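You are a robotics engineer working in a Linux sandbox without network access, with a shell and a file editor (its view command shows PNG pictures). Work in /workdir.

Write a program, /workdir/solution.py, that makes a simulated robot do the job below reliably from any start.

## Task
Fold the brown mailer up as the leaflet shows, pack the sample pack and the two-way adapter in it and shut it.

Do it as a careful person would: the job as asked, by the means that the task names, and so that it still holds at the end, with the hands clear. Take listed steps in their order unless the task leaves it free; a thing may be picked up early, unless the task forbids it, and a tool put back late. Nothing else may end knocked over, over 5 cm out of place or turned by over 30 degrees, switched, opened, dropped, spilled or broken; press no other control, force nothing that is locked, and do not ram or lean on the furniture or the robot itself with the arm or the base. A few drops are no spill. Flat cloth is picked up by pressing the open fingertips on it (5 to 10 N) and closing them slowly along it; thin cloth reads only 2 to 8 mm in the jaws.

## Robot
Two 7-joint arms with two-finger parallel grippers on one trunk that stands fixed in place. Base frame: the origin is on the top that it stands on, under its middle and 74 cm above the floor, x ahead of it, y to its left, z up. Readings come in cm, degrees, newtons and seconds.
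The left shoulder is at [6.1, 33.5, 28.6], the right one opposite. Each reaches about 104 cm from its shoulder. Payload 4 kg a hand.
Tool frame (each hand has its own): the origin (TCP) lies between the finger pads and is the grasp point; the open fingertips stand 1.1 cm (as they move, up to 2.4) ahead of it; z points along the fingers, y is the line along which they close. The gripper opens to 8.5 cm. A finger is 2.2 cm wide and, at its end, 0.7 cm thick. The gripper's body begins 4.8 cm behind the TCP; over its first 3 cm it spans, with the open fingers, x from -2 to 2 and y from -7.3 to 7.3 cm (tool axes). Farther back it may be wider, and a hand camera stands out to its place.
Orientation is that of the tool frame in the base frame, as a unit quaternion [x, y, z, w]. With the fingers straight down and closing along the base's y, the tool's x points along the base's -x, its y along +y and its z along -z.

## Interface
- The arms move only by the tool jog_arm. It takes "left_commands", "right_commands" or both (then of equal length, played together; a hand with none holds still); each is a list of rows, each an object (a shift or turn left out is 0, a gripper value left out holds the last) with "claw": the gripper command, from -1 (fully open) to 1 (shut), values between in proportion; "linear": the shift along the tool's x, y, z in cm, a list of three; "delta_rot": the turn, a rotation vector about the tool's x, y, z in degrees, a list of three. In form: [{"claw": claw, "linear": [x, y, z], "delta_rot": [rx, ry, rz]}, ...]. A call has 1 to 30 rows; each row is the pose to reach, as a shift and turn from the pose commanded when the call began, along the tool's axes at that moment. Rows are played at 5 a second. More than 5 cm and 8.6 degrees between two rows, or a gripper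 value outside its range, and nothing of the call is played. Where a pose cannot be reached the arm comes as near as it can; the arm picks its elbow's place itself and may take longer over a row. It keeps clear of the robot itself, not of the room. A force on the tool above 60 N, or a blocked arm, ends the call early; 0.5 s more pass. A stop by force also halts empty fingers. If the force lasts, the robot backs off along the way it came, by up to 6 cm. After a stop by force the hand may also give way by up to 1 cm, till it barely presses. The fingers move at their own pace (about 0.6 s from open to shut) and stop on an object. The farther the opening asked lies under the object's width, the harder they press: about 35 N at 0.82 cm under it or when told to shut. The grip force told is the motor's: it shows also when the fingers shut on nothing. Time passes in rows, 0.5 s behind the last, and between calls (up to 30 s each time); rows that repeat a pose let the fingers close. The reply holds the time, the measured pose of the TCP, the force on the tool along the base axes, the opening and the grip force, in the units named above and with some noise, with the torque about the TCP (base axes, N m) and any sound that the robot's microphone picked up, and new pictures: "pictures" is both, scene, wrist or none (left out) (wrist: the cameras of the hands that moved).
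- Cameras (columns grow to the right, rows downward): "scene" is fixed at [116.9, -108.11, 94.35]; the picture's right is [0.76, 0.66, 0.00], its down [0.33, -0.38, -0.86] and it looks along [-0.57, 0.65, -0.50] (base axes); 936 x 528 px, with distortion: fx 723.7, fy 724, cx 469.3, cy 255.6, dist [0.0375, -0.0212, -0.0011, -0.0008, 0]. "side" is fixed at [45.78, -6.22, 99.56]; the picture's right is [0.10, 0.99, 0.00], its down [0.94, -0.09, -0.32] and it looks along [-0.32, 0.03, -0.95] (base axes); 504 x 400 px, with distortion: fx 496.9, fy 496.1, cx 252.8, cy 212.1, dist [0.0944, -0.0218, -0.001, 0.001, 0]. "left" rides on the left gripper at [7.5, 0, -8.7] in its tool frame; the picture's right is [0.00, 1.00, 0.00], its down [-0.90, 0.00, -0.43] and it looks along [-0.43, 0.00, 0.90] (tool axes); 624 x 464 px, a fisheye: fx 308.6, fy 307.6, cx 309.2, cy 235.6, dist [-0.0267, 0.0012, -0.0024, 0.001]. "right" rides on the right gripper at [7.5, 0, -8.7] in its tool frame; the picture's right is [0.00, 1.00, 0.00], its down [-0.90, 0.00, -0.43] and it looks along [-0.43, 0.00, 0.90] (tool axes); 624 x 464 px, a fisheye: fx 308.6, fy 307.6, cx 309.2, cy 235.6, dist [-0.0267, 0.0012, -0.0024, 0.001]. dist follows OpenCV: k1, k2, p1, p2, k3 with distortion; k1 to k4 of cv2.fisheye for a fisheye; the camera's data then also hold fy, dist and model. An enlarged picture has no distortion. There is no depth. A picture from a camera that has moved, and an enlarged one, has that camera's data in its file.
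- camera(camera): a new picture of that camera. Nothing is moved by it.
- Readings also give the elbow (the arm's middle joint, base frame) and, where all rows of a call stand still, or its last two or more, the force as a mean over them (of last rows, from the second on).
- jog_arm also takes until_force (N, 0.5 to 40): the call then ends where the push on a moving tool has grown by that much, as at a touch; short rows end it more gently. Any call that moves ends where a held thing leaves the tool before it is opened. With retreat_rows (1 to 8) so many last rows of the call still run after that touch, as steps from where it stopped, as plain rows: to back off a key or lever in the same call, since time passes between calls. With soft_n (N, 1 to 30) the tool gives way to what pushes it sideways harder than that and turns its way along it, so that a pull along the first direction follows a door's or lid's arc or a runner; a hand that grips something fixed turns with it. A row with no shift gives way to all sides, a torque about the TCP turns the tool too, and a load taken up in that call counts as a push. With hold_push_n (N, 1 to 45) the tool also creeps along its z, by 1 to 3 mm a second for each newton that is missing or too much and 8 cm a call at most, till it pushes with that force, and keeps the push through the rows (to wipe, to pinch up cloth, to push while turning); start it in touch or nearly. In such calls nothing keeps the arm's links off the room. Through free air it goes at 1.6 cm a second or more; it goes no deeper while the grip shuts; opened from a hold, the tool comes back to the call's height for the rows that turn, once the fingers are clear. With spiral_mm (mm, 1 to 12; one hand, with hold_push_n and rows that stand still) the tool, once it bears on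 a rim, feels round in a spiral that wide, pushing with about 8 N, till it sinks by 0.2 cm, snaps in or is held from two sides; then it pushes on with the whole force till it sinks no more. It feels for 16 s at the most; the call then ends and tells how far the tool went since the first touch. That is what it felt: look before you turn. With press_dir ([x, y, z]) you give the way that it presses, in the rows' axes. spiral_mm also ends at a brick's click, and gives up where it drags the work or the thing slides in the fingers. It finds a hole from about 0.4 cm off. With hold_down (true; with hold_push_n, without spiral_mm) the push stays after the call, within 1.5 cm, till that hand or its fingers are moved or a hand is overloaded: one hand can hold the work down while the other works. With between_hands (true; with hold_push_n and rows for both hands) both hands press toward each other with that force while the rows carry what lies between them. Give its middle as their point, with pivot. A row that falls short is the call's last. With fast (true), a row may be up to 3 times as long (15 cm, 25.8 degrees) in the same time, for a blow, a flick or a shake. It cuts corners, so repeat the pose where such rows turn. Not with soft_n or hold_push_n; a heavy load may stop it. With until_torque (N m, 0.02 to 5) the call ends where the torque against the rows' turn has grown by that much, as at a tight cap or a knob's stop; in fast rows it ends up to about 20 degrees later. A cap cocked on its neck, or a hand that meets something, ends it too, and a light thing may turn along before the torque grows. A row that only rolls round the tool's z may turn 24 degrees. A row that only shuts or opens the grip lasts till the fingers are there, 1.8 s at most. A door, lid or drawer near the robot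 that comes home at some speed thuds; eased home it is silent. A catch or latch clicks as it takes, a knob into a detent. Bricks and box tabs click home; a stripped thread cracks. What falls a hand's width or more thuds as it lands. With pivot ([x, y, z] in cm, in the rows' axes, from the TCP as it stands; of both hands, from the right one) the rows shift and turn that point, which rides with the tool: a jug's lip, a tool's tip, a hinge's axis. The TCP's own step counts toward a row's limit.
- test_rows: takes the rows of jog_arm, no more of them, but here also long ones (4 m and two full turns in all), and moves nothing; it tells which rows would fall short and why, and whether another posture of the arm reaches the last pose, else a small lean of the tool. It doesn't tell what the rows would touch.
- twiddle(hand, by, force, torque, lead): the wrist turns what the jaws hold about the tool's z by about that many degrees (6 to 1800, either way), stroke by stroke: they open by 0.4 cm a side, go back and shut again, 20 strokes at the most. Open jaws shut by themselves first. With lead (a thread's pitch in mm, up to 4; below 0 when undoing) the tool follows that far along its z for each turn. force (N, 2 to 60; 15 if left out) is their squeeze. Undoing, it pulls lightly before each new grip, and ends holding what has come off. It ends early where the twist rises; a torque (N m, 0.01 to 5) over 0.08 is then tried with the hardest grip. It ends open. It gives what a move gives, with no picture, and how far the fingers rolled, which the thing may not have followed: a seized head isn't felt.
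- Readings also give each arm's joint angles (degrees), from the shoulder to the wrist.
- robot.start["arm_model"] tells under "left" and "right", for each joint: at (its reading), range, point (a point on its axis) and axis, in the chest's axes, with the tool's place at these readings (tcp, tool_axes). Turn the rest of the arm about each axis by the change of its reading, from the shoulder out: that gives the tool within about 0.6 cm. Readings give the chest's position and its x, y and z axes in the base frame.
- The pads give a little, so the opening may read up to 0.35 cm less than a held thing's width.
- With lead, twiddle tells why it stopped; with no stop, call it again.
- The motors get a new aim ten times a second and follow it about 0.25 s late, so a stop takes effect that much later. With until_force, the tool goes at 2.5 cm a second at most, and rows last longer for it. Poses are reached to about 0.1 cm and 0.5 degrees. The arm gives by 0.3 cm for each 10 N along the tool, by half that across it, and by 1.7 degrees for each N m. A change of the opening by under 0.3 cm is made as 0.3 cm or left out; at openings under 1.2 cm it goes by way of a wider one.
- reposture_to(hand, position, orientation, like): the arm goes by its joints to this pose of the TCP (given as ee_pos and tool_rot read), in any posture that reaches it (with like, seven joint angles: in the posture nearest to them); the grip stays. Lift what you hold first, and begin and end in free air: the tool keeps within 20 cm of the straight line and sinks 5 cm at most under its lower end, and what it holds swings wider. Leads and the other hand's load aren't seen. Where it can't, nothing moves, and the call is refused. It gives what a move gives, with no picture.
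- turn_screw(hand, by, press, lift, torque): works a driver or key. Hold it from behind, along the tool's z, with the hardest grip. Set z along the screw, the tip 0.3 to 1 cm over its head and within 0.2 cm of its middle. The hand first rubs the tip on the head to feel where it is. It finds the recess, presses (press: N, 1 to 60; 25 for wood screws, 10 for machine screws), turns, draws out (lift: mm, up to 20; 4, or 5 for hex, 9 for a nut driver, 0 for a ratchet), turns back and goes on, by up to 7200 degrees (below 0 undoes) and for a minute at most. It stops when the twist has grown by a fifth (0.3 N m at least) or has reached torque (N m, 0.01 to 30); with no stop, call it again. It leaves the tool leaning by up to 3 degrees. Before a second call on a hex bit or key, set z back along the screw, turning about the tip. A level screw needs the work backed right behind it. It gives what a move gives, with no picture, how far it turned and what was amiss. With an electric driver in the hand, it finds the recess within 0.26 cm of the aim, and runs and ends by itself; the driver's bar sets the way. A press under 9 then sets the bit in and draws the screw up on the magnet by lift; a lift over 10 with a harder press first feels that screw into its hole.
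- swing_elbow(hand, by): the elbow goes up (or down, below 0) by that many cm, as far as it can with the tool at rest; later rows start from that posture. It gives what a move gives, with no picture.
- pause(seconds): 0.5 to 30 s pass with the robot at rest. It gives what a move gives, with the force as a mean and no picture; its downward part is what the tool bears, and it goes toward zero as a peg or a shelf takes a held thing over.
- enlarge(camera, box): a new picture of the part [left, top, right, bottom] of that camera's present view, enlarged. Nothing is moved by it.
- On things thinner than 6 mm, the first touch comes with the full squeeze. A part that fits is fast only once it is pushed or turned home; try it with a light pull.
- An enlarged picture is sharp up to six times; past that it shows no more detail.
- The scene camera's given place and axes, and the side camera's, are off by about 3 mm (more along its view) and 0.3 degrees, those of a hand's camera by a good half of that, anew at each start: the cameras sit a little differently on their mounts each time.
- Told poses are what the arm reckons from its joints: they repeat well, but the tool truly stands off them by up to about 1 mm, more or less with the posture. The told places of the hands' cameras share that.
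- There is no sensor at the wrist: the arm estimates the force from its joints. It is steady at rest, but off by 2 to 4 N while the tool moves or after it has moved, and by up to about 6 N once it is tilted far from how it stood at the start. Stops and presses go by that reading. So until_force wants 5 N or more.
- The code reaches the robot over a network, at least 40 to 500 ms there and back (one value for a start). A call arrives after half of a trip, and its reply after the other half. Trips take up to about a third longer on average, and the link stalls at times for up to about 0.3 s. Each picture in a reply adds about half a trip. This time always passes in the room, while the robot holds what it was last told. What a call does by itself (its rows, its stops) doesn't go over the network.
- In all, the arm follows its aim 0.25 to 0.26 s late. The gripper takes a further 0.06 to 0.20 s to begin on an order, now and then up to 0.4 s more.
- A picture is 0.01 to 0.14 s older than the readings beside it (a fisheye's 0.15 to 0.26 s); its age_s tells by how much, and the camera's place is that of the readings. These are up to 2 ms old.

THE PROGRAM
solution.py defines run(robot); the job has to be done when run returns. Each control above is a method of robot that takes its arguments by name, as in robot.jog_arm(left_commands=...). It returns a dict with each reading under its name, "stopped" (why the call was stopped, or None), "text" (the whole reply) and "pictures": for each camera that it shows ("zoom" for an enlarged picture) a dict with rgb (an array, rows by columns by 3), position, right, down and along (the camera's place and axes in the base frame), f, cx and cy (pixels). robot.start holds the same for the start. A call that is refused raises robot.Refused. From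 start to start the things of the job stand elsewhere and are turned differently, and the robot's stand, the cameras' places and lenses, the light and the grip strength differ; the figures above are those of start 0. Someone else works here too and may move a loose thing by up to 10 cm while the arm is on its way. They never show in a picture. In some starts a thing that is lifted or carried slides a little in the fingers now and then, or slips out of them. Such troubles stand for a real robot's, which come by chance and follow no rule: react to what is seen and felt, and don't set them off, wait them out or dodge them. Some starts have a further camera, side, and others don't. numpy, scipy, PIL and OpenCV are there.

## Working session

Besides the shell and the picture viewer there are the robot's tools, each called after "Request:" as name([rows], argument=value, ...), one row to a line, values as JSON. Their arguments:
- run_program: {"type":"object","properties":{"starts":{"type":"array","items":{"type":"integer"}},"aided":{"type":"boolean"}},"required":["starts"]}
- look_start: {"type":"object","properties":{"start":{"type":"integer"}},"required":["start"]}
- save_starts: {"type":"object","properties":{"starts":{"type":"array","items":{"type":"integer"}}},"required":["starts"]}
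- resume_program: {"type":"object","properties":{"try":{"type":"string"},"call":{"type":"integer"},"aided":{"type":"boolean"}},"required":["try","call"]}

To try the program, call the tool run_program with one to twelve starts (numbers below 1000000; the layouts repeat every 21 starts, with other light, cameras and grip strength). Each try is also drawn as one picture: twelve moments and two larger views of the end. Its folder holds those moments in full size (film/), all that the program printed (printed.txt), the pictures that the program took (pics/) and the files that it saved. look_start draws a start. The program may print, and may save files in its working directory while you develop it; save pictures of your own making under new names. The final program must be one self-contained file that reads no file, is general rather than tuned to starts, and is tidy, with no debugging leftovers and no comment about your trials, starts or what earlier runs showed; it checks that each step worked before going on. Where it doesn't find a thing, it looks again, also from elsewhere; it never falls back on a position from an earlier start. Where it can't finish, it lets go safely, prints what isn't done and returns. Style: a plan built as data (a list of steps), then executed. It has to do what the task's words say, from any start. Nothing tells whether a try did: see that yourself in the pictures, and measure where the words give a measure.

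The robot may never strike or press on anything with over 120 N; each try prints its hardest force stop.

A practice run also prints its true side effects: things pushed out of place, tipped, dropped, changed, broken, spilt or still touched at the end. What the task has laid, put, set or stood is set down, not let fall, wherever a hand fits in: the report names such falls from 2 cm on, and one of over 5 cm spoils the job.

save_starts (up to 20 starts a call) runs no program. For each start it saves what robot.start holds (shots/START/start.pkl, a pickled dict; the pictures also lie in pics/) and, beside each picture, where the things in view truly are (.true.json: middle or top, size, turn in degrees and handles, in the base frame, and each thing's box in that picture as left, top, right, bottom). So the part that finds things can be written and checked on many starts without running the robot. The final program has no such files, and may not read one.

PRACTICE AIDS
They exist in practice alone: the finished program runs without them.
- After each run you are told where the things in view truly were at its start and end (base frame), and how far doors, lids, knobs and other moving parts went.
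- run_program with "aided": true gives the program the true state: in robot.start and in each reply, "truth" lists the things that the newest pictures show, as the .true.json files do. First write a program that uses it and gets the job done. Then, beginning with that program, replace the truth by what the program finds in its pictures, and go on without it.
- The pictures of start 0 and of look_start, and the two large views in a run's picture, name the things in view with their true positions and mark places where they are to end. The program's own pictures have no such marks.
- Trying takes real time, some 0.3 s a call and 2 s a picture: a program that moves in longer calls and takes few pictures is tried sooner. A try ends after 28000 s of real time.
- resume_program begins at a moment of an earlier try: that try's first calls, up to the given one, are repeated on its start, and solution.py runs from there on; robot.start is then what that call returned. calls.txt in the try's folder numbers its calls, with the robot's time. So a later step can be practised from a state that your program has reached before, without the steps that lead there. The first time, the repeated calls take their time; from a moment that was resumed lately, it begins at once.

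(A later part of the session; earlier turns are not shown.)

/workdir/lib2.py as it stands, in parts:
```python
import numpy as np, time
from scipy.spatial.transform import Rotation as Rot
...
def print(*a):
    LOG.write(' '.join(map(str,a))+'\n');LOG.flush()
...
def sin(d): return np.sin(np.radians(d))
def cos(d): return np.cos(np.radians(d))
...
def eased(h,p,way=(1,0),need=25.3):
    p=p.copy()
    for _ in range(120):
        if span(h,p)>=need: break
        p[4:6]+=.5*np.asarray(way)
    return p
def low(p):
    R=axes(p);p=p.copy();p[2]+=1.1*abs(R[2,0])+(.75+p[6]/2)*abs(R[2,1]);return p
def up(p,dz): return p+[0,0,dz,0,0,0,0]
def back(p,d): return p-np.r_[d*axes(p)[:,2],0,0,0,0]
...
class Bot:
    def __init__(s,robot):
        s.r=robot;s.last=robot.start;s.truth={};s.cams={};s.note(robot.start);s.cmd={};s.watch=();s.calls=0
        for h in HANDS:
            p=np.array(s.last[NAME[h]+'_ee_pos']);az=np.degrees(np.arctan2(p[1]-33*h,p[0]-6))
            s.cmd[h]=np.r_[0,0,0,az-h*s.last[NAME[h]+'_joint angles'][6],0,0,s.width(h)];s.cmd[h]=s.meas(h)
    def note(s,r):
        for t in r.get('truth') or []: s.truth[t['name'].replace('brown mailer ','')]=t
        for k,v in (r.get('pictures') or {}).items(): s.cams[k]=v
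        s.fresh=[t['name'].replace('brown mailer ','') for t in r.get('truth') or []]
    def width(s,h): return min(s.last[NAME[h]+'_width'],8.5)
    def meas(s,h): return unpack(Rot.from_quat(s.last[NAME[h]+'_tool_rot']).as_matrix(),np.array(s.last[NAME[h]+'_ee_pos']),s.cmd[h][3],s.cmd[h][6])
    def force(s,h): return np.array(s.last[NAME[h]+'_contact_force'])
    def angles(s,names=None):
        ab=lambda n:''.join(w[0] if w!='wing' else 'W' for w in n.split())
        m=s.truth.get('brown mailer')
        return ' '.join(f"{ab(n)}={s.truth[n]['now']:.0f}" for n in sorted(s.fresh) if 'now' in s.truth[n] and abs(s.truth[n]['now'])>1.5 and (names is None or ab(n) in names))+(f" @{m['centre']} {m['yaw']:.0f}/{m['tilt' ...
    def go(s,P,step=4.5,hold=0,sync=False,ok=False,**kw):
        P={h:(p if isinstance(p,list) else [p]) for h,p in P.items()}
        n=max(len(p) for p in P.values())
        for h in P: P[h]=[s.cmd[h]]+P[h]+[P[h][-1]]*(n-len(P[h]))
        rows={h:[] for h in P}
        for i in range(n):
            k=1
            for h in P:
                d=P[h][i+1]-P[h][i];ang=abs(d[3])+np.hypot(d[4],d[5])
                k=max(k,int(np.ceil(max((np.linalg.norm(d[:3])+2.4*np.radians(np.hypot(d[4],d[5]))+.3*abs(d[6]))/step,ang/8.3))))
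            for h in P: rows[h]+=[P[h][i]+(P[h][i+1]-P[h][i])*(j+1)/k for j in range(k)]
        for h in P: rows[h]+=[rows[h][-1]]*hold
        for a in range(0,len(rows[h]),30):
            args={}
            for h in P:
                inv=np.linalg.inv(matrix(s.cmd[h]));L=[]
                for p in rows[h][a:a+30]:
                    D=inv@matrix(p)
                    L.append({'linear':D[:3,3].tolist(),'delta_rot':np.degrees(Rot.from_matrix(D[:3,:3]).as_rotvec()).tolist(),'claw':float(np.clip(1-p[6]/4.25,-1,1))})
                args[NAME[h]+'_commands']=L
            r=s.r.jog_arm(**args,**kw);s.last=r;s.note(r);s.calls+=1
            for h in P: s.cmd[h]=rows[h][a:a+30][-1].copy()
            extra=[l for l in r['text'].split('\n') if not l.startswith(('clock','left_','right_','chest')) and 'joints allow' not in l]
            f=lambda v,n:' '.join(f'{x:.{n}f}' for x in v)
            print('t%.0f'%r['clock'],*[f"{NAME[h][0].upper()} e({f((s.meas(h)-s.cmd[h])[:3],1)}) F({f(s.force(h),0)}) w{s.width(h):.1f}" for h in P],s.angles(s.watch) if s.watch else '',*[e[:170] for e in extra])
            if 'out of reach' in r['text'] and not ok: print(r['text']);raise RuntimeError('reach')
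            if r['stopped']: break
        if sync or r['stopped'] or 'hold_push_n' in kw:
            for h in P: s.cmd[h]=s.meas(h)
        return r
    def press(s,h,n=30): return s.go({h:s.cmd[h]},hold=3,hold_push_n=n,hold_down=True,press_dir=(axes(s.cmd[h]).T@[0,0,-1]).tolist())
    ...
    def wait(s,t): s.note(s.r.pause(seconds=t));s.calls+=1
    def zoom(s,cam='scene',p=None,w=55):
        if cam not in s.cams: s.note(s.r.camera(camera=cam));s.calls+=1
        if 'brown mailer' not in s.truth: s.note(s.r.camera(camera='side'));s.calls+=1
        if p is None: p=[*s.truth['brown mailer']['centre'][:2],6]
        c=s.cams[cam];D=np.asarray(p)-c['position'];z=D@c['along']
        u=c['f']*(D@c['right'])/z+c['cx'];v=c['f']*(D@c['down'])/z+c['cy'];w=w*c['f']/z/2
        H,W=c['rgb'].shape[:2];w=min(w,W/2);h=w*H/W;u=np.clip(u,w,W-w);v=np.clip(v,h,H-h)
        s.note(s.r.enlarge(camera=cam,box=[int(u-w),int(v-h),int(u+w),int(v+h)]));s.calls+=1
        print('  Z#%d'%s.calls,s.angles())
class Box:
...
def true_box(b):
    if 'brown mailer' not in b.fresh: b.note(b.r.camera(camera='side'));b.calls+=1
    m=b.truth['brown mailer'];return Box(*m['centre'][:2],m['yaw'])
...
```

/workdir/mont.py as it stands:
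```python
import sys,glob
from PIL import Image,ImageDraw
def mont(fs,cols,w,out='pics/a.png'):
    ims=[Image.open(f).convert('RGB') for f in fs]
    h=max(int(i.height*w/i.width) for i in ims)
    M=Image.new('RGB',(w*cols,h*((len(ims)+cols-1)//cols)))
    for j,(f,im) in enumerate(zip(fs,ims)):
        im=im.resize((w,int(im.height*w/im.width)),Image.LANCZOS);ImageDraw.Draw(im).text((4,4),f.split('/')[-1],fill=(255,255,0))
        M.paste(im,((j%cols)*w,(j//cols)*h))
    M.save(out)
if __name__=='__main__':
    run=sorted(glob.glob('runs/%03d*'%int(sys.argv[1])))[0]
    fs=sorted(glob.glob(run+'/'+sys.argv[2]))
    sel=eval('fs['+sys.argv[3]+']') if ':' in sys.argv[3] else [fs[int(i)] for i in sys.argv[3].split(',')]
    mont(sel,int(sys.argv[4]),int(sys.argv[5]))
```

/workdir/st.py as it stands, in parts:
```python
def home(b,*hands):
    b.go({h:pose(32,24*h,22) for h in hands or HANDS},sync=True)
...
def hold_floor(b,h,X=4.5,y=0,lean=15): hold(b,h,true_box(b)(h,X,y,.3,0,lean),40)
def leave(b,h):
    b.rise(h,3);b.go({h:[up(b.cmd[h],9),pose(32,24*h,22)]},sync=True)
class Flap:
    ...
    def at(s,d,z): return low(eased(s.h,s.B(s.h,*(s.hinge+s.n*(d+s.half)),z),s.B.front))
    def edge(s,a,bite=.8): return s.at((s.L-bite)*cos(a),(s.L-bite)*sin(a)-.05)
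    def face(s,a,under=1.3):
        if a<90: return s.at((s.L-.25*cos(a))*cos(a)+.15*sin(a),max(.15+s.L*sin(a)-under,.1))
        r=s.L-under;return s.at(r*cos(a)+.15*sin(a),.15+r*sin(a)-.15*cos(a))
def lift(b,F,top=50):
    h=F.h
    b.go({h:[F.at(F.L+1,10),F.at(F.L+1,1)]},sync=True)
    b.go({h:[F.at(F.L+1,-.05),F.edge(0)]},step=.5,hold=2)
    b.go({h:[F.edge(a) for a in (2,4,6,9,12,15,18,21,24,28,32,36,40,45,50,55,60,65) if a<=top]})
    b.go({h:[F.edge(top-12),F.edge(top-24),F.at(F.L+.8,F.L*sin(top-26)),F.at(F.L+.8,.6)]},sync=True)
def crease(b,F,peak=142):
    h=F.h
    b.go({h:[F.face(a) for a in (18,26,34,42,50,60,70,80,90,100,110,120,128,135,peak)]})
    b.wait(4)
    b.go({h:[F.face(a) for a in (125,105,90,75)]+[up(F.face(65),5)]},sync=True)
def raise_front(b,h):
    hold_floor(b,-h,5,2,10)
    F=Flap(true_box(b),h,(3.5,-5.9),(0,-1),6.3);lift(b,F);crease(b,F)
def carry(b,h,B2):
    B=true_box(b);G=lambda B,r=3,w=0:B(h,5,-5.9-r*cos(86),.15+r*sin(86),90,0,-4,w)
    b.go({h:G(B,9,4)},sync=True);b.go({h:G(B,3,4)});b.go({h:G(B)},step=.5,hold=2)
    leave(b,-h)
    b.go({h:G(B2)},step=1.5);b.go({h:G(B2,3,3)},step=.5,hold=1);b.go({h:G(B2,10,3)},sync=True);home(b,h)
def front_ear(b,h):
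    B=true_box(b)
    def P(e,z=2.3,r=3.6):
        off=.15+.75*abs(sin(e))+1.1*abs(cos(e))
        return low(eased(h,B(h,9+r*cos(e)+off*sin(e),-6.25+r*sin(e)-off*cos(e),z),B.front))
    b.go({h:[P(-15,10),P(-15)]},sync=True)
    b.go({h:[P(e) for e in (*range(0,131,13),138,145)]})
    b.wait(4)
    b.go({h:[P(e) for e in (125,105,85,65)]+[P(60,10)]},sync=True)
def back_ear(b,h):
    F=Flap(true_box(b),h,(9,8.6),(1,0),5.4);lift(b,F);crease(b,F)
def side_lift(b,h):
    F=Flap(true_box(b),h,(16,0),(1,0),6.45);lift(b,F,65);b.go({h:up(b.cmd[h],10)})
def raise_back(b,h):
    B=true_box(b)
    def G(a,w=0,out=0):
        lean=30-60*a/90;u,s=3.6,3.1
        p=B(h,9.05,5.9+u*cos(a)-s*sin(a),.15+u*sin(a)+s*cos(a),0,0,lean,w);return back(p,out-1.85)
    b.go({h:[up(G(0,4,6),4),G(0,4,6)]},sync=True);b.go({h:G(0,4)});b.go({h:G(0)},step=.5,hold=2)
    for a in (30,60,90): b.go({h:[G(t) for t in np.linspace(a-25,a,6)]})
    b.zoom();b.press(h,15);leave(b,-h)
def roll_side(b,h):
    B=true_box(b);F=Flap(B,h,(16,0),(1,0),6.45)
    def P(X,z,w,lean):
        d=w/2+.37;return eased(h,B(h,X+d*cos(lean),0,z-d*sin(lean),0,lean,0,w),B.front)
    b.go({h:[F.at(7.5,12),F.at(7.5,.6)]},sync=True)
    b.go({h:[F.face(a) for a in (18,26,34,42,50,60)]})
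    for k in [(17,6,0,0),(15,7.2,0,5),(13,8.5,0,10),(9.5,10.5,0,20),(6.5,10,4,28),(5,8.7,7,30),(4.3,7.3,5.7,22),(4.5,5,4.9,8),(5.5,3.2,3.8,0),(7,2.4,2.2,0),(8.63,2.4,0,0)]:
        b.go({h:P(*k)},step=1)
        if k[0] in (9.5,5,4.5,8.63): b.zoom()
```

```bash
cd /workdir && cat runs/013*/log.txt | cut -c1-200; python3 mont.py 13 'pics/*zoom.png' 0: 4 390
```

```text
t5 L e(0.0 0.0 -0.0) F(-0 0 0) w0.0 R e(-0.0 0.0 0.0) F(-0 -2 -0) w0.0  @[23.5, -3.8, 0.2] 87/0
t8 L e(-0.3 0.1 0.1) F(0 1 0) w0.0  @[23.5, -3.8, 0.2] 87/0
t9 L e(0.1 -0.0 -0.6) F(-3 7 40) w0.0  @[23.5, -3.8, 0.2] 87/0
t11 R e(-0.1 0.1 -0.0) F(-1 -1 -1) w0.0  @[23.5, -3.8, 0.2] 87/0
t14 R e(0.7 -0.2 0.2) F(9 -2 1) w0.0  @[23.5, -3.8, 0.2] 87/0
t17 R e(0.8 -0.2 0.4) F(11 -5 7) w0.0 fw=47 @[23.5, -3.8, 0.2] 87/0
t19 R e(-0.0 -0.1 0.0) F(1 0 1) w0.0 fw=20 @[23.5, -3.8, 0.2] 87/0
t22 R e(0.2 0.0 0.3) F(4 -0 6) w0.0 fw=137 lfe=-4 rfe=-4 @[23.4, -3.8, 0.2] 87/0
t29 R e(-0.0 0.1 0.1) F(-0 -1 -1) w0.0 fw=79 @[23.4, -3.9, 0.2] 87/0
  Z#11 fw=79 @[23.4, -3.9, 0.2] 87/0
t32 R e(0.1 0.0 -0.1) F(0 -1 0) w4.0 fw=79 @[23.5, -3.9, 0.2] 87/0
t33 R e(-0.0 -0.0 -0.0) F(-1 -0 0) w4.0 fw=79 @[23.5, -3.9, 0.2] 87/0
t35 R e(0.0 -0.0 -0.0) F(2 -1 0) w0.3 fw=86 @[23.5, -3.9, 0.2] 87/0
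t36 L e(-0.0 -0.0 -1.5) F(0 0 -1) w0.0 fw=86 @[23.3, -3.8, 0.2] 87/0
t38 L e(0.1 0.0 0.0) F(-1 0 -2) w0.0 fw=86 @[23.3, -3.8, 0.2] 87/0
t40 R e(0.0 0.0 0.0) F(-0 -0 1) w0.3 fw=86 @[29.0, 0.1, 0.2] 90/0
t42 R e(-0.0 -0.0 0.0) F(-1 -1 1) w3.0 fw=79 @[28.9, 0.1, 0.2] 90/0
t43 R e(-0.0 -0.0 0.1) F(-0 -1 0) w3.0 fw=79 @[28.9, 0.1, 0.2] 90/0
t46 R e(-0.1 0.1 -0.1) F(0 -1 1) w0.0 fw=79 @[28.9, 0.1, 0.2] 90/0
  Z#21 fw=79 @[28.9, 0.1, 0.2] 90/0
t49 R e(-0.1 0.0 0.1) F(-0 -0 -0) w0.0 fw=79 @[28.9, 0.1, 0.2] 90/0
t50 R e(0.0 -0.0 -0.6) F(-7 -6 39) w0.0 fw=79 @[28.9, 0.1, 0.2] 90/0
t52 L e(-0.0 0.0 -0.1) F(-0 0 0) w0.0 fw=79 @[28.9, 0.1, 0.2] 90/0
t55 L e(-0.0 0.2 0.3) F(0 4 6) w0.0 fw=79 @[28.9, 0.1, 0.2] 90/0
t58 L e(0.0 -0.0 0.0) F(0 2 -1) w0.0 fw=79 @[29.0, 0.1, 0.2] 90/0
t60 L e(0.0 0.0 0.0) F(1 1 1) w0.0 fw=79 @[29.0, 0.1, 0.2] 90/0
t63 L e(0.0 0.0 -0.0) F(-1 1 0) w0.0 fw=79 @[29.0, 0.1, 0.2] 90/0
t70 L e(-0.0 -0.0 0.0) F(1 1 0) w0.0 fw=79 @[29.0, 0.1, 0.2] 90/0
  Z#31 fw=79 @[29.0, 0.1, 0.2] 90/0
t72 L e(-0.0 0.1 0.0) F(0 0 0) w0.0 fw=79 @[29.0, 0.1, 0.2] 90/0
t74 L e(-0.0 0.5 0.1) F(1 15 4) w0.0 fw=79 @[29.0, 0.1, 0.2] 90/0
t79 L e(-0.0 0.3 0.4) F(-1 10 12) w0.0 fw=79 riw=62 rwt=3 @[29.0, 0.1, 0.2] 90/0
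t80 L e(-0.0 -0.0 -0.0) F(-2 1 0) w0.0 fw=79 riw=28 @[29.0, 0.1, 0.2] 90/0
t81 L e(-0.0 -0.0 0.0) F(1 1 -1) w0.0 fw=79 riw=28 @[29.0, 0.1, 0.2] 90/0
t82 L e(0.0 0.0 0.0) F(-1 0 -2) w0.0 fw=79 @[29.0, 0.1, 0.2] 90/0
t83 R e(0.0 0.0 -1.7) F(0 -1 -1) w0.0 fw=79 @[29.0, 0.1, 0.2] 90/0
t85 R e(0.0 -0.1 0.1) F(0 -1 -1) w0.0 fw=79 riw=28 @[29.0, 0.1, 0.2] 90/0
t88 L e(0.1 0.0 -0.1) F(-0 1 1) w0.0 fw=79 riw=28 @[29.0, 0.1, 0.2] 90/0
t89 L e(-0.0 0.0 -0.5) F(-6 6 39) w0.0 fw=79 riw=28 @[29.0, 0.1, 0.2] 90/0
t91 R e(-0.1 0.1 -0.0) F(-2 -1 2) w0.0 fw=79 riw=28 @[29.0, 0.1, 0.2] 90/0
t94 R e(-0.1 -0.0 -0.0) F(-2 -1 -0) w0.0 fw=76 lfe=142 riw=28 @[28.8, 0.1, 0.2] 90/0
t100 R e(-0.0 0.0 -0.0) F(-1 -2 -0) w0.0 fw=72 lfe=81 riw=28 @[28.9, 0.1, 0.2] 90/0
t102 R e(-0.1 -0.1 0.1) F(-2 -0 1) w0.0 fw=72 riw=28 @[28.9, 0.1, 0.2] 90/0
t105 R e(-0.0 -0.5 0.0) F(2 -10 2) w0.0 fw=72 lfe=81 @[28.9, 0.1, 0.2] 90/0
t108 R e(-0.1 -0.6 0.3) F(1 -11 9) w0.0 fw=72 lbe=43 lfe=81 @[28.9, 0.1, 0.2] 90/0
t110 R e(0.1 0.1 0.0) F(-3 -2 0) w0.0 fw=72 lbe=18 riw=28 @[28.9, 0.1, 0.2] 90/0
t113 R e(-0.0 -0.1 0.0) F(-1 -0 0) w0.0 fw=72 lbe=137 lfe=81 @[28.9, 0.1, 0.2] 89/0
t120 R e(-0.0 -0.1 0.0) F(-2 -2 1) w0.0 fw=72 lbe=78 lfe=81 riw=28 @[28.9, 0.1, 0.2] 89/0
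t122 R e(0.0 0.0 -0.0) F(-1 0 1) w0.0 fw=72 lbe=78 lfe=81 riw=28 @[28.9, 0.1, 0.2] 89/0
t124 R e(0.0 -0.5 0.0) F(2 -14 2) w0.0 fw=72 lbe=78 lfe=81 riw=28 @[28.9, 0.1, 0.2] 89/0
t128 R e(-0.0 -0.2 0.4) F(-2 -8 12) w0.0 fw=72 lbe=78 lfe=81 liw=61 lwt=4 riw=28 @[28.9, 0.1, 0.2] 89/0
t130 R e(-0.0 0.0 0.0) F(-1 1 -0) w0.0 fw=72 lbe=78 lfe=81 liw=28 riw=28 @[28.9, 0.1, 0.2] 89/0
t131 R e(-0.0 0.0 -0.0) F(-0 -1 -0) w0.0 fw=72 lbe=78 lfe=81 liw=28 riw=28 @[28.9, 0.1, 0.2] 89/0
  Z#58 fw=72 lbe=78 lfe=81 liw=28 riw=28 @[28.9, 0.1, 0.2] 89/0
t135 R e(-0.0 -0.0 -0.0) F(-1 -1 -1) w4.0 fw=72 lbe=78 lfe=81 riw=28 @[28.9, 0.1, 0.2] 89/0
t138 R e(0.1 0.1 0.0) F(0 -2 -0) w4.0 fw=72 lbe=78 riw=28 @[28.9, 0.1, 0.2] 89/0
t140 R e(0.1 0.0 0.0) F(-1 -3 1) w0.3 fw=72 lbe=90 riw=28 @[28.9, 0.1, 0.2] 89/0
t142 R e(-0.3 -0.2 -0.3) F(-8 -4 -10) w0.3 bw=20 fw=72 lbe=90 lfe=81 l=-17 @[29.1, 0.0, 0.2] 91/0
t143 R e(-0.7 -0.4 0.1) F(-17 -6 6) w0.4 bw=39 fw=72 lbe=90 lfe=81 liw=28 @[29.3, 0.0, 0.2] 92/0
t145 R e(-0.7 -0.3 0.8) F(-14 -7 21) w0.3 bw=65 fw=72 lbe=89 lfe=81 liw=28 @[29.4, 0.0, 0.2] 92/0
  Z#65 bw=65 fw=72 lbe=89 lfe=81 liw=28 @[29.4, 0.0, 0.2] 92/0
t147 R e(-0.7 -0.3 0.8) F(-14 -6 16) w0.3 bw=65 fw=72 lbe=88 lfe=81 liw=28 @[29.4, 0.0, 0.2] 92/0
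t148 L e(-0.0 -0.0 -1.6) F(-1 1 -1) w0.0 bw=64 fw=72 lbe=87 lfe=81 liw=28 @[30.0, 0.4, 0.2] 93/0
t150 L e(-0.1 0.0 0.1) F(0 -0 -1) w0.0 bw=64 fw=72 lbe=87 lfe=81 liw=28 l=-73 @[30.0, 0.4, 0.2] 93/0
  Z#69 bw=64 fw=72 lbe=87 lfe=81 liw=28 l=-73 tf=-3 @[30.0, 0.4, 0.2] 93/0
t152 L e(-0.1 0.0 -0.1) F(-1 -0 0) w0.0 bw=64 fw=31 lbe=87 lfe=81 liw=28 rfe=-3 riw=28 @[30.1, 0.4, 0.2] 93/0
t155 L e(0.1 -0.1 0.0) F(-1 2 -0) w0.0 bw=64 fw=57 lbe=87 lfe=81 liw=28 @[30.1, 0.4, 0.2] 92/0
t161 L e(0.1 0.1 0.1) F(-1 0 -1) w0.0 bw=64 lbe=87 lfe=81 liw=28 l=-73 riw=28 @[30.1, 0.4, 0.2] 93/0
  Z#74 bw=64 lbe=87 lfe=81 liw=28 l=-73 riw=28 @[30.1, 0.4, 0.2] 93/0
t163 L e(0.0 0.1 0.0) F(-0 1 1) w0.0 bw=63 lbe=87 lfe=81 liw=28 l=-73 riw=28 @[30.1, 0.4, 0.2] 93/0
t165 L e(-0.1 -0.1 0.0) F(-2 4 -1) w0.0 bw=63 lbe=87 lfe=81 liw=28 riw=56 row=2 rwt=10 @[30.1, 0.4, 0.2] 92/0
t167 L e(-0.1 -0.1 0.1) F(-0 2 -1) w0.0 bw=63 lbe=87 lfe=81 liw=28 riw=76 rwt=10 @[30.1, 0.4, 0.2] 92/0
t168 L e(0.0 -0.1 0.0) F(1 1 -0) w0.0 bw=63 lbe=87 lfe=81 liw=28 riw=37 @[30.1, 0.4, 0.2] 92/0
t169 L e(0.0 -0.1 -0.0) F(-1 1 -1) w0.0 bw=63 lbe=87 lfe=81 liw=28 riw=37 @[30.1, 0.4, 0.2] 92/0
t171 L e(-0.0 -0.1 -0.0) F(0 2 -0) w0.0 bw=63 lbe=87 lfe=81 liw=28 riw=37 @[30.1, 0.4, 0.2] 92/0
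  Z#81 bw=63 lbe=87 lfe=81 liw=28 riw=37 @[30.1, 0.4, 0.2] 92/0
t172 L e(-0.1 -0.0 -0.0) F(-2 1 0) w4.0 bw=63 lbe=87 lfe=81 liw=28 riw=37 @[30.1, 0.4, 0.2] 92/0
t174 L e(-0.0 -0.1 -0.1) F(-2 0 1) w7.0 bw=63 lbe=87 lfe=81 liw=28 riw=37 @[30.1, 0.4, 0.2] 92/0
  Z#84 bw=63 lbe=87 lfe=81 liw=28 riw=37 @[30.1, 0.4, 0.2] 92/0
t175 L e(-0.1 -0.1 0.0) F(-1 1 -1) w5.8 bw=63 fw=57 lbe=87 lfe=81 liw=28 @[30.1, 0.4, 0.2] 92/0
t176 L e(-0.1 -0.1 -0.0) F(-0 1 0) w4.9 bw=63 fw=57 lbe=87 lfe=81 liw=28 @[30.1, 0.4, 0.2] 92/0
  Z#87 bw=63 fw=57 lbe=87 lfe=81 liw=28 @[30.1, 0.4, 0.2] 92/0
t178 L e(-0.1 -0.1 -0.1) F(-1 0 1) w3.8 bw=63 fw=57 lbe=87 lfe=81 liw=28 @[30.1, 0.4, 0.2] 92/0
t178 L e(-0.1 -0.1 0.0) F(-1 0 0) w2.2 bw=63 lbe=87 lfe=81 liw=28 riw=37 @[30.1, 0.4, 0.2] 92/0
t180 L e(-0.1 -0.1 -0.0) F(0 1 -0) w0.0 bw=63 lbe=87 lfe=81 liw=28 riw=37 @[30.1, 0.4, 0.2] 92/0
  Z#91 bw=63 lbe=87 lfe=81 liw=28 riw=37 @[30.1, 0.4, 0.2] 92/0
```

View /workdir/pics/a.png

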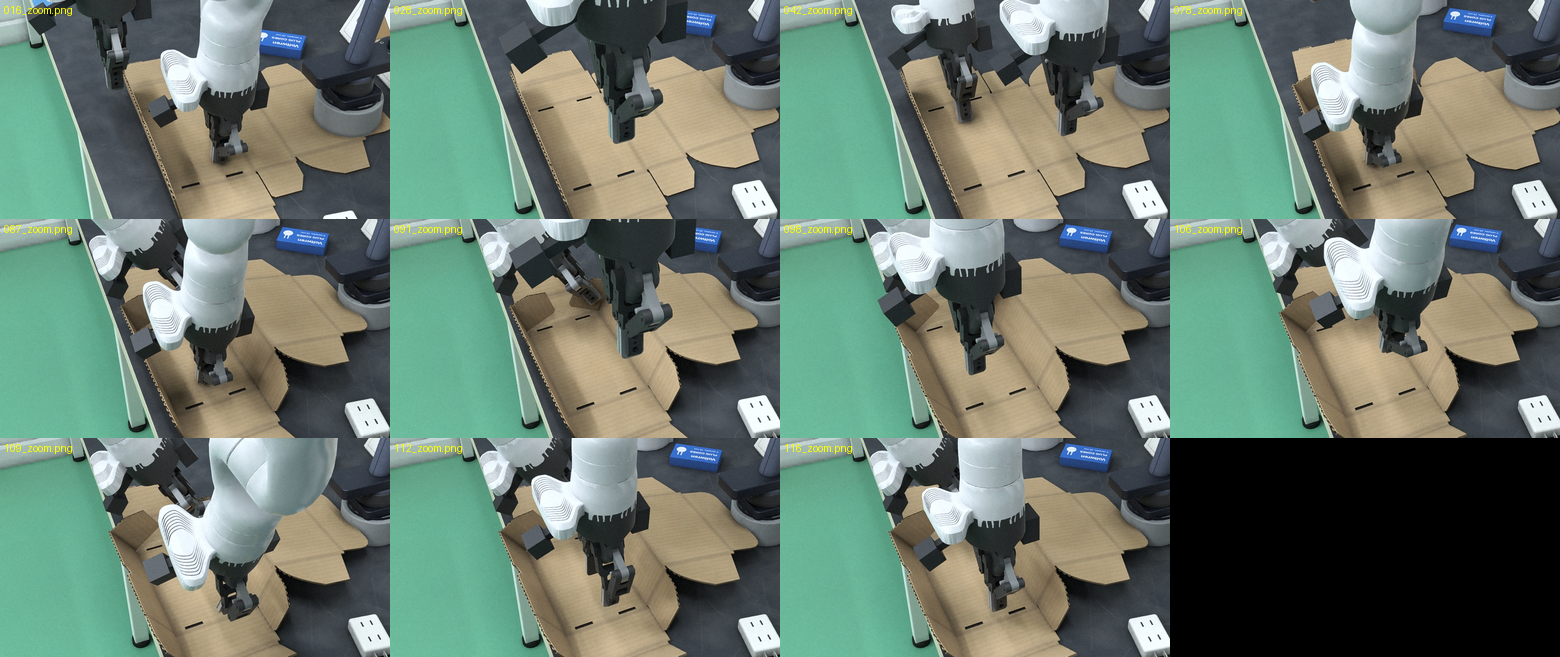

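```bash
cd /workdir
python3 - <<'E'
s=open('lib2.py').read()
a=s.index('    def angles(');b=s.index('    def go(')
s=s[:a]+'''    def angles(s,full=False):
        ab=lambda n:''.join(w[0] if w!='wing' else 'W' for w in n.split());out=[]
        for n in sorted(s.fresh):
            t=s.truth[n]
            if 'now' in t and (abs(t['now']-s.shown.get(n,0))>1.5 or full and abs(t['now'])>1.5): s.shown[n]=t['now'];out.append(f"{ab(n)}={t['now']:.0f}")
            if n in ('brown mailer','sample pack','two-way adapter'):
                v=np.r_[t['centre'],t['yaw']/8,t['tilt']/8]
                if np.abs(v-s.shown.get(n,0)).max()>.25: s.shown[n]=v;out.append(f"{n[0]}@{t['centre']} {t['yaw']:.0f}/{t['tilt']}")
        return ' '.join(out)
'''+s[b:]
s=s.replace("s.watch=();","s.shown={};")
a=s.index("            print('t%.0f'");b=s.index("            if 'out of reach'")
s=s[:a]+'''            L=[f"{NAME[h][0].upper()} e({f((s.meas(h)-s.cmd[h])[:3],1)}) F({f(s.force(h),0)}) w{s.width(h):.1f}" for h in P if np.linalg.norm(s.force(h))>4.5 and 'hold_push_n' not in kw or abs(s.width(h)-s.cmd[h][6])>.2]+[s.angles()]+[e[:170] for e in extra]
            if any(L): print('#%d t%.0f'%(s.calls,r['clock']),sys._getframe(1).f_code.co_name,*L)
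'''+s[b:]
s=s.replace("import numpy as np, time","import numpy as np, time, sys").replace("print('  Z#%d'%s.calls,s.angles())","print('  Z#%d'%s.calls,s.angles(True));s.note(s.r.camera(camera='side'));s.calls+=1")
open('lib2.py','w').write(s)
s=open('st.py').read()
s=s.replace("b.go({h:[F.at(F.L+1,-.05),F.edge(0)]},step=.5,hold=2)","b.go({h:[F.at(F.L+1,-.25),F.at(F.L+.8,-.25),up(F.edge(0),-.2)]},step=.5,hold=2)")
s=s.replace("def crease(b,F,peak=142)","def crease(b,F,peak=149)")
s=s.replace("    b.go({h:[P(e) for e in (*range(0,131,13),138,145)]})\n    b.wait(4)\n    b.go({h:[P(e) for e in (125,105,85,65)]+[P(60,10)]},sync=True)",
"    for k in ((0,13,26),(39,52,65),(78,91),(104,117),(130,),(138,145)): b.go({h:[P(e) for e in k]})\n    b.wait(4)\n    for e in (125,105,85,65): b.go({h:P(e)})\n    b.go({h:P(60,10)},sync=True)")
s=s[:s.index('def raise_back')]+'''def raise_back(b,h):
    B=true_box(b)
    def G(a,w=0,out=0):
        lean=50-a;u,s=3.6,3.1
        p=B(h,9.05,5.9+u*cos(a)-s*sin(a),.15+u*sin(a)+s*cos(a),0,0,lean,w);return back(p,out-1.85)
    b.go({h:[up(G(0,4,5),6),G(0,4,5)]},sync=True);b.go({h:G(0,4)});b.go({h:G(0)},step=.5,hold=2)
    for a in (30,60,90): b.go({h:[G(t) for t in np.linspace(a-25,a,6)]})
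    b.press(h,12);leave(b,-h)
def roll_side(b,h):
    B=true_box(b);F=Flap(B,h,(16.3,0),(1,0),6.15)
    def P(X,z,w): return low(eased(h,B(h,X+(w/2+.37 if w else 0),0,z,0,0,0,w),B.front))
    def Q(t1,t2,t3,w,d=4.4):
        a=t1+t2+t3;X=9.33+6.3*cos(t1)+.67*cos(t1+t2)+d*cos(a);z=.15+6.3*sin(t1)+.67*sin(t1+t2)+d*sin(a)
        return P(X+.15*sin(a)+(.75 if not w else .37)*np.clip((180-a)/30,-1,1),z-.15*cos(a),w)
    b.go({h:[F.at(7.5,12),F.at(7.5,.8)]},sync=True)
    b.go({h:[F.face(a,1.6) for a in (24,32,40,50,60,70)]})
    for k in [(12,8,62,0),(22,14,62,0),(32,20,62,0),(45,30,62,0),(55,36,63,0),(62,42,65,4),(70,48,67,8),(80,52,68,8),(86,60,72,7)]:
        b.go({h:Q(*k)},step=1)
    b.zoom()
    for k in [(5.3,3.3,4.2),(6.3,2.6,3),(7.3,2.3,2),(9,2.3,0)]: b.go({h:P(*k)},step=.7)
    b.zoom()
'''
open('st.py','w').write(s)
E
cat > m.py <<'E'
def run(robot):
    b=Bot(robot)
    home(b);raise_front(b,-1);carry(b,-1,Box(35,0,90))
    hold_floor(b,-1,y=1);front_ear(b,1);back_ear(b,1);side_lift(b,1);home(b,1);leave(b,-1)
    hold_floor(b,1,y=1);front_ear(b,-1);back_ear(b,-1);side_lift(b,-1)
    raise_back(b,-1);b.zoom();roll_side(b,1)
E
cat lib2.py st.py m.py > solution.py
```

```text
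(no output)
```

Request:
run_program(starts=[13], aided=true)

```text
start 13: the program crashed; ended at 160 s after 77 calls; force stops 0; side effects: mailer is still touched; picture: runs/014_start13/film.png
truly, at the start (base frame, cm): brown mailer middle [23.5, -3.8, 0.2], turned 87.0 degrees; sample pack middle [0.7, -21.6, 1.0], turned -39.0 degrees; brown mailer inside top [23.1, -3.8, 0.3], turned 87.0 degrees; two-way adapter middle [13.0, 21.1, 1.0], turned 81.0 degrees; brown mailer right front ear middle [32.9, 7.3, 0.2], turned to -0.0 degrees (shut 90.0, open 0.0); brown mailer left front ear middle [31.8, -15.9, 0.2], turned to -0.0 degrees (shut 90.0, open 0.0); brown mailer right inner wall middle [24.4, 15.6, 0.2], turned to 0.0 degrees (shut 90.0, open 0.0); brown mailer right wall top middle [24.3, 12.1, 0.2], turned to 0.0 degrees (shut 90.0, open 0.0); brown mailer right outer wall middle [24.1, 8.7, 0.2], turned to -0.0 degrees (shut 90.0, open 0.0); brown mailer front wall middle [32.5, -4.3, 0.2], turned to 0.0 degrees (shut 90.0, open 0.0); brown mailer left inner wall middle [22.5, -23.2, 0.2], turned to 0.0 degrees (shut 90.0, open 0.0); brown mailer left wall top middle [22.7, -19.8, 0.2], turned to 0.0 degrees (shut 90.0, open 0.0); brown mailer left outer wall middle [22.8, -16.3, 0.2], turned to -0.0 degrees (shut 90.0, open 0.0); brown mailer right back ear middle [15.1, 8.2, 0.2], turned to 0.0 degrees (shut 90.0, open 0.0); brown mailer back wall middle [14.4, -3.4, 0.2], turned to -0.0 degrees (shut 90.0, open 0.0); brown mailer left back ear middle [14.0, -15.0, 0.2], turned to 0.0 degrees (shut 90.0, open 0.0)
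truly, at the end (base frame, cm): brown mailer middle [35.0, 0.1, 0.2], turned 90.0 degrees; sample pack middle [0.7, -21.6, 1.0], turned -39.0 degrees; brown mailer inside top [34.6, 0.1, 0.3], turned 90.0 degrees; two-way adapter middle [13.0, 21.1, 1.0], turned 81.0 degrees; brown mailer right front ear middle [39.7, 9.4, 4.0], turned to 82.1 degrees (shut 90.0, open 0.0); brown mailer right outer wall middle [34.9, 12.6, 0.2], turned to 0.1 degrees (shut 90.0, open 0.0); brown mailer right back ear middle [26.0, 9.3, 2.8], turned to 83.4 degrees (shut 90.0, open 0.0); brown mailer back wall middle [25.9, 0.0, 0.2], turned to 0.0 degrees (shut 90.0, open 0.0); brown mailer front wall middle [42.2, 0.1, 3.0], turned to 64.7 degrees (shut 90.0, open 0.0); brown mailer right wall top middle [34.9, 16.0, 0.2], turned to 0.6 degrees (shut 90.0, open 0.0); brown mailer left inner wall middle [35.1, -19.0, 1.6], turned to 27.5 degrees (shut 90.0, open 0.0); brown mailer left back ear middle [26.1, -9.3, 2.8], turned to 84.1 degrees (shut 90.0, open 0.0); brown mailer right inner wall middle [34.8, 19.1, 1.6], turned to 26.1 degrees (shut 90.0, open 0.0); brown mailer left wall top middle [35.1, -15.9, 0.2], turned to 0.7 degrees (shut 90.0, open 0.0); brown mailer left outer wall middle [35.0, -12.4, 0.2], turned to 0.0 degrees (shut 90.0, open 0.0); brown mailer lid middle [17.0, 0.0, 0.2], turned to 0.0 degrees (shut 90.0, open 0.0)
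truly, parts that move: brown mailer right front ear turns from 90 (shut) to 0 (open) degrees: -0 at the start, -19.7 to 143.8 on the way, 82.1 at the end; brown mailer left front ear turns from 90 (shut) to 0 (open) degrees: -0 at the start, -19.7 to -0 on the way, -7.4 at the end; brown mailer right inner wall turns from 90 (shut) to 0 (open) degrees: 0 at the start, 0 to 60.2 on the way, 26.1 at the end; brown mailer right wall top turns from 90 (shut) to 0 (open) degrees: 0 at the start, 0 to 6.3 on the way, 0.6 at the end; brown mailer right outer wall turns from 90 (shut) to 0 (open) degrees: -0 at the start, -0.1 to 0.1 on the way, 0.1 at the end; brown mailer front wall turns from 90 (shut) to 0 (open) degrees: 0 at the start, 0 to 143.6 on the way, 64.7 at the end; brown mailer left inner wall turns from 90 (shut) to 0 (open) degrees: 0 at the start, 0 to 61.2 on the way, 27.5 at the end; brown mailer left wall top turns from 90 (shut) to 0 (open) degrees: 0 at the start, 0 to 3.7 on the way, 0.7 at the end
Traceback (most recent call last):
  File "solution.py", line 181, in run
    raise_back(b,-1);b.zoom();roll_side(b,1)
    ~~~~~~~~~~^^^^^^
  File "solution.py", line 160, in raise_back
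    b.go({h:[up(G(0,4,5),6),G(0,4,5)]},sync=True);b.go({h:G(0,4)});b.go({h:G(0)},step=.5,hold=2)
    ~~~~^^^^^^^^^^^^^^^^^^^^^^^^^^^^^^^^^^^^^^^^^
  File "solution.py", line 79, in go
    if 'out of reach' in r['text'] and not ok: print(r['text']);raise RuntimeError('reach')
                                                                ^^^^^^^^^^^^^^^^^^^^^^^^^^^
RuntimeError: reach
```

```bash
cd /workdir && cat runs/014*/log.txt | cut -c1-200; python3 mont.py 14 'pics/*zoom.png' 0: 3 520
```

```text
#1 t5 home b@[23.5, -3.8, 0.2] 87/0 s@[0.7, -21.6, 1.0] -39/0 t@[13.0, 21.1, 1.0] 81/0
#5 t14 lift R e(0.8 -0.1 0.3) F(10 -1 3) w0.0 
#6 t18 lift R e(0.8 -0.1 0.4) F(11 -4 6) w0.0 fw=46
#7 t19 lift fw=20
#8 t22 crease R e(0.3 -0.0 0.5) F(5 -2 11) w0.0 fw=141 lfe=-11 rfe=-11
#10 t29 crease fw=82 lfe=-6 rfe=-6
#13 t35 carry R e(0.0 -0.0 0.0) F(1 -1 1) w0.3 fw=86
#16 t41 carry R e(-0.0 -0.1 -0.0) F(-2 -1 4) w0.3 b@[34.9, 0.1, 0.2] 89/1
#17 t43 carry fw=82
#23 t54 front_ear fw=90 rfe=18
#24 t56 front_ear L e(0.6 0.5 0.1) F(12 7 -2) w0.0 fw=93 rfe=53
#25 t57 front_ear L e(0.1 0.5 0.1) F(4 9 2) w0.0 rfe=94
#26 t58 front_ear fw=86 rfe=122
#27 t58 front_ear fw=82 rfe=132
#28 t60 front_ear fw=78 rfe=144
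#30 t65 front_ear fw=75 rfe=125
#31 t66 front_ear rfe=110
#32 t67 front_ear rfe=96
#33 t68 front_ear fw=72 rfe=84
#34 t68 front_ear rfe=82
#36 t73 lift L e(0.1 0.6 0.3) F(1 11 10) w0.0 
#37 t76 lift L e(0.0 0.7 0.1) F(2 13 9) w0.0 rbe=42
#38 t78 lift rbe=18
#39 t81 crease rbe=146
#41 t88 crease rbe=84
#43 t92 lift L e(-0.1 0.6 0.3) F(1 13 9) w0.0 
#44 t96 lift L e(-0.1 0.3 0.2) F(-0 7 8) w0.0 riw=60 rwt=6
#45 t98 lift riw=26 rwt=1
#52 t109 front_ear fw=41 lfe=-20
#53 t110 front_ear fw=64 lfe=-7
#66 t128 lift R e(0.1 -0.6 0.2) F(2 -14 10) w0.0 
#67 t132 lift R e(0.1 -0.6 0.2) F(0 -15 10) w0.0 lbe=43
#68 t133 lift lbe=18
#69 t137 crease lbe=146
#71 t144 crease lbe=84
#73 t148 lift R e(0.0 -0.6 0.2) F(1 -13 7) w0.0 
#74 t152 lift R e(0.0 -0.3 0.4) F(-1 -10 14) w0.0 liw=61 lwt=4
#75 t154 lift liw=28 lwt=1
#77 t160 raise_back R e(6.7 -8.3 5.8) F(-1 -1 -1) w2.3  right hand out of reach, approached as far as the arm can: row 4 (row 4: joint 4 at its end (1 is at the shoulder); short by 2.7 cm and 7.0 degr
clock: 160.4
left_ee_pos: [33.66, 5.15, 2.56]
left_tool_rot: [0.991, 0.002, 0.0, 0.135]
left_contact_force: [-5.9, 5.8, 39.3]
left_still pressing with: 40
left_wrist_torque: [-0.27, 0.1, 0.13]
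left_width: 0.0
left_grasp_force: 16.4
left_joint angles: [20.5, 38.4, -19.9, 126.6, -2.9, 7.5, -32.8]
left_elbow: [30.49, 24.39, 61.69]
right_ee_pos: [28.83, -17.2, 13.15]
right_tool_rot: [0.982, 0.0, 0.19, 0.001]
right_contact_force: [-0.7, -0.9, -0.6]
right_wrist_torque: [0.23, -0.02, -0.18]
right_width: 2.32
right_grasp_force: 0.1
right_joint angles: [-6.0, 34.3, -84.6, 144.8, 74.5, 58.5, -133.8]
right_elbow: [28.89, -36.51, 63.69]
right hand out of reach, approached as far as the arm can: row 4 (row 4: joint 4 at its end (1 is at the shoulder); short by 2.7 cm and 7.0 degrees)
right joints allow a turn about the tool's z of: [50.0, -320.0]
chest position: [-0.01, -0.01, 28.59]
chest axes: [[1.0, 0.0, 0.0004], [0.0, 1.0, 0.0001], [-0.0004, -0.0001, 1.0]]Traceback (most recent call last):
  File "/workdir/mont.py", line 15, in <module>
    mont(sel,int(sys.argv[4]),int(sys.argv[5]))
    ~~~~^^^^^^^^^^^^^^^^^^^^^^^^^^^^^^^^^^^^^^^
  File "/workdir/mont.py", line 5, in mont
    h=max(int(i.height*w/i.width) for i in ims)
ValueError: max() iterable argument is empty
```

View /workdir/pics/a.png

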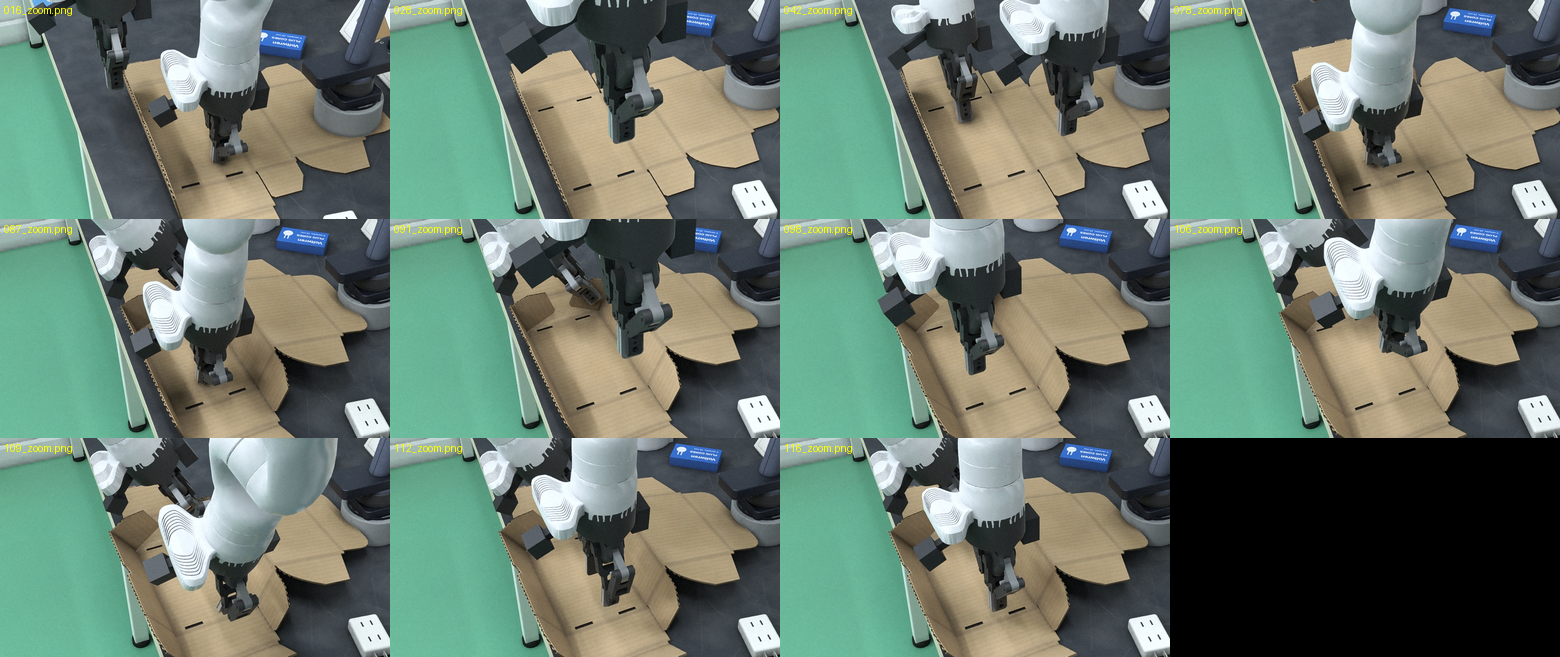

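```bash
cd /workdir
python3 - <<'E'
s=open('st.py').read()
a=s.index('def front_ear');b=s.index('def back_ear')
s=s[:a]+'''def front_ear(b,h):
    B=true_box(b)
    def P(e,z=2.1,r=3.7):
        c=np.clip(e,0,90);off=.15+.75*abs(sin(e-c))+1.1*abs(cos(e-c))
        return low(eased(h,B(h,9+r*cos(e)+off*sin(e),-6.2+r*sin(e)-off*cos(e),z,c),B.front))
    S=lambda z:eased(h,B(h,12.7,-11,z),B.front)
    b.go({h:[S(12),S(2.1)]},sync=True)
    for k in ((0,13,26),(39,52,65),(78,91),(104,117,130,138,146)): b.go({h:[P(e) for e in k]})
    b.wait(4)
    b.go({h:[P(e) for e in (125,105,85,70)]+[P(70,10),eased(h,B(h,12,-4,12),B.front)]},sync=True)
def nudge_front(b,h):
    F=Flap(true_box(b),h,(5,-5.9),(0,-1),6.3)
    b.go({h:[F.at(4.5,12),F.at(4.5,4.5),F.face(90),F.face(90)]});b.go({h:[F.at(3,4.5),F.at(3,12)]},sync=True)
'''+s[b:]
a=s.index('def raise_back');b=s.index('def roll_side')
s=s[:a]+'''def raise_back(b,h):
    B=true_box(b)
    def G(a,w=.12,out=0):
        lean=15-a*.5;u,s=3.6,3.4
        p=B(h,9.05,5.9+u*cos(a)-s*sin(a),.15+u*sin(a)+s*cos(a),0,0,lean,w);return back(p,out-1.3)
    b.go({h:[up(G(0,4,5),6),G(0,4,5)]},sync=True);b.go({h:G(0,4)});r=b.go({h:G(0)},step=.5,hold=5);print(r['right_grasp_force'])
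    for a in (15,30,45,60,75,90): r=b.go({h:[G(t) for t in np.linspace(a-10,a,3)]});print(r['right_grasp_force'],r['right_wrist_torque'])
'''+s[b:]
open('st.py','w').write(s)
E
cat > m.py <<'E'
def run(robot):
    b=Bot(robot)
    front_ear(b,1);back_ear(b,1);side_lift(b,1);home(b,1);leave(b,-1)
    hold_floor(b,1,y=1);front_ear(b,-1);nudge_front(b,-1);back_ear(b,-1);side_lift(b,-1)
    raise_back(b,-1);b.zoom()
E
cat lib2.py st.py m.py > solution.py; sed -n 19,23p runs/014*/calls.txt
```

```text
19 47.4 s jog_arm
20 49.8 s jog_arm
21 51.2 s jog_arm
22 53.2 s jog_arm
23 54.4 s jog_arm
```

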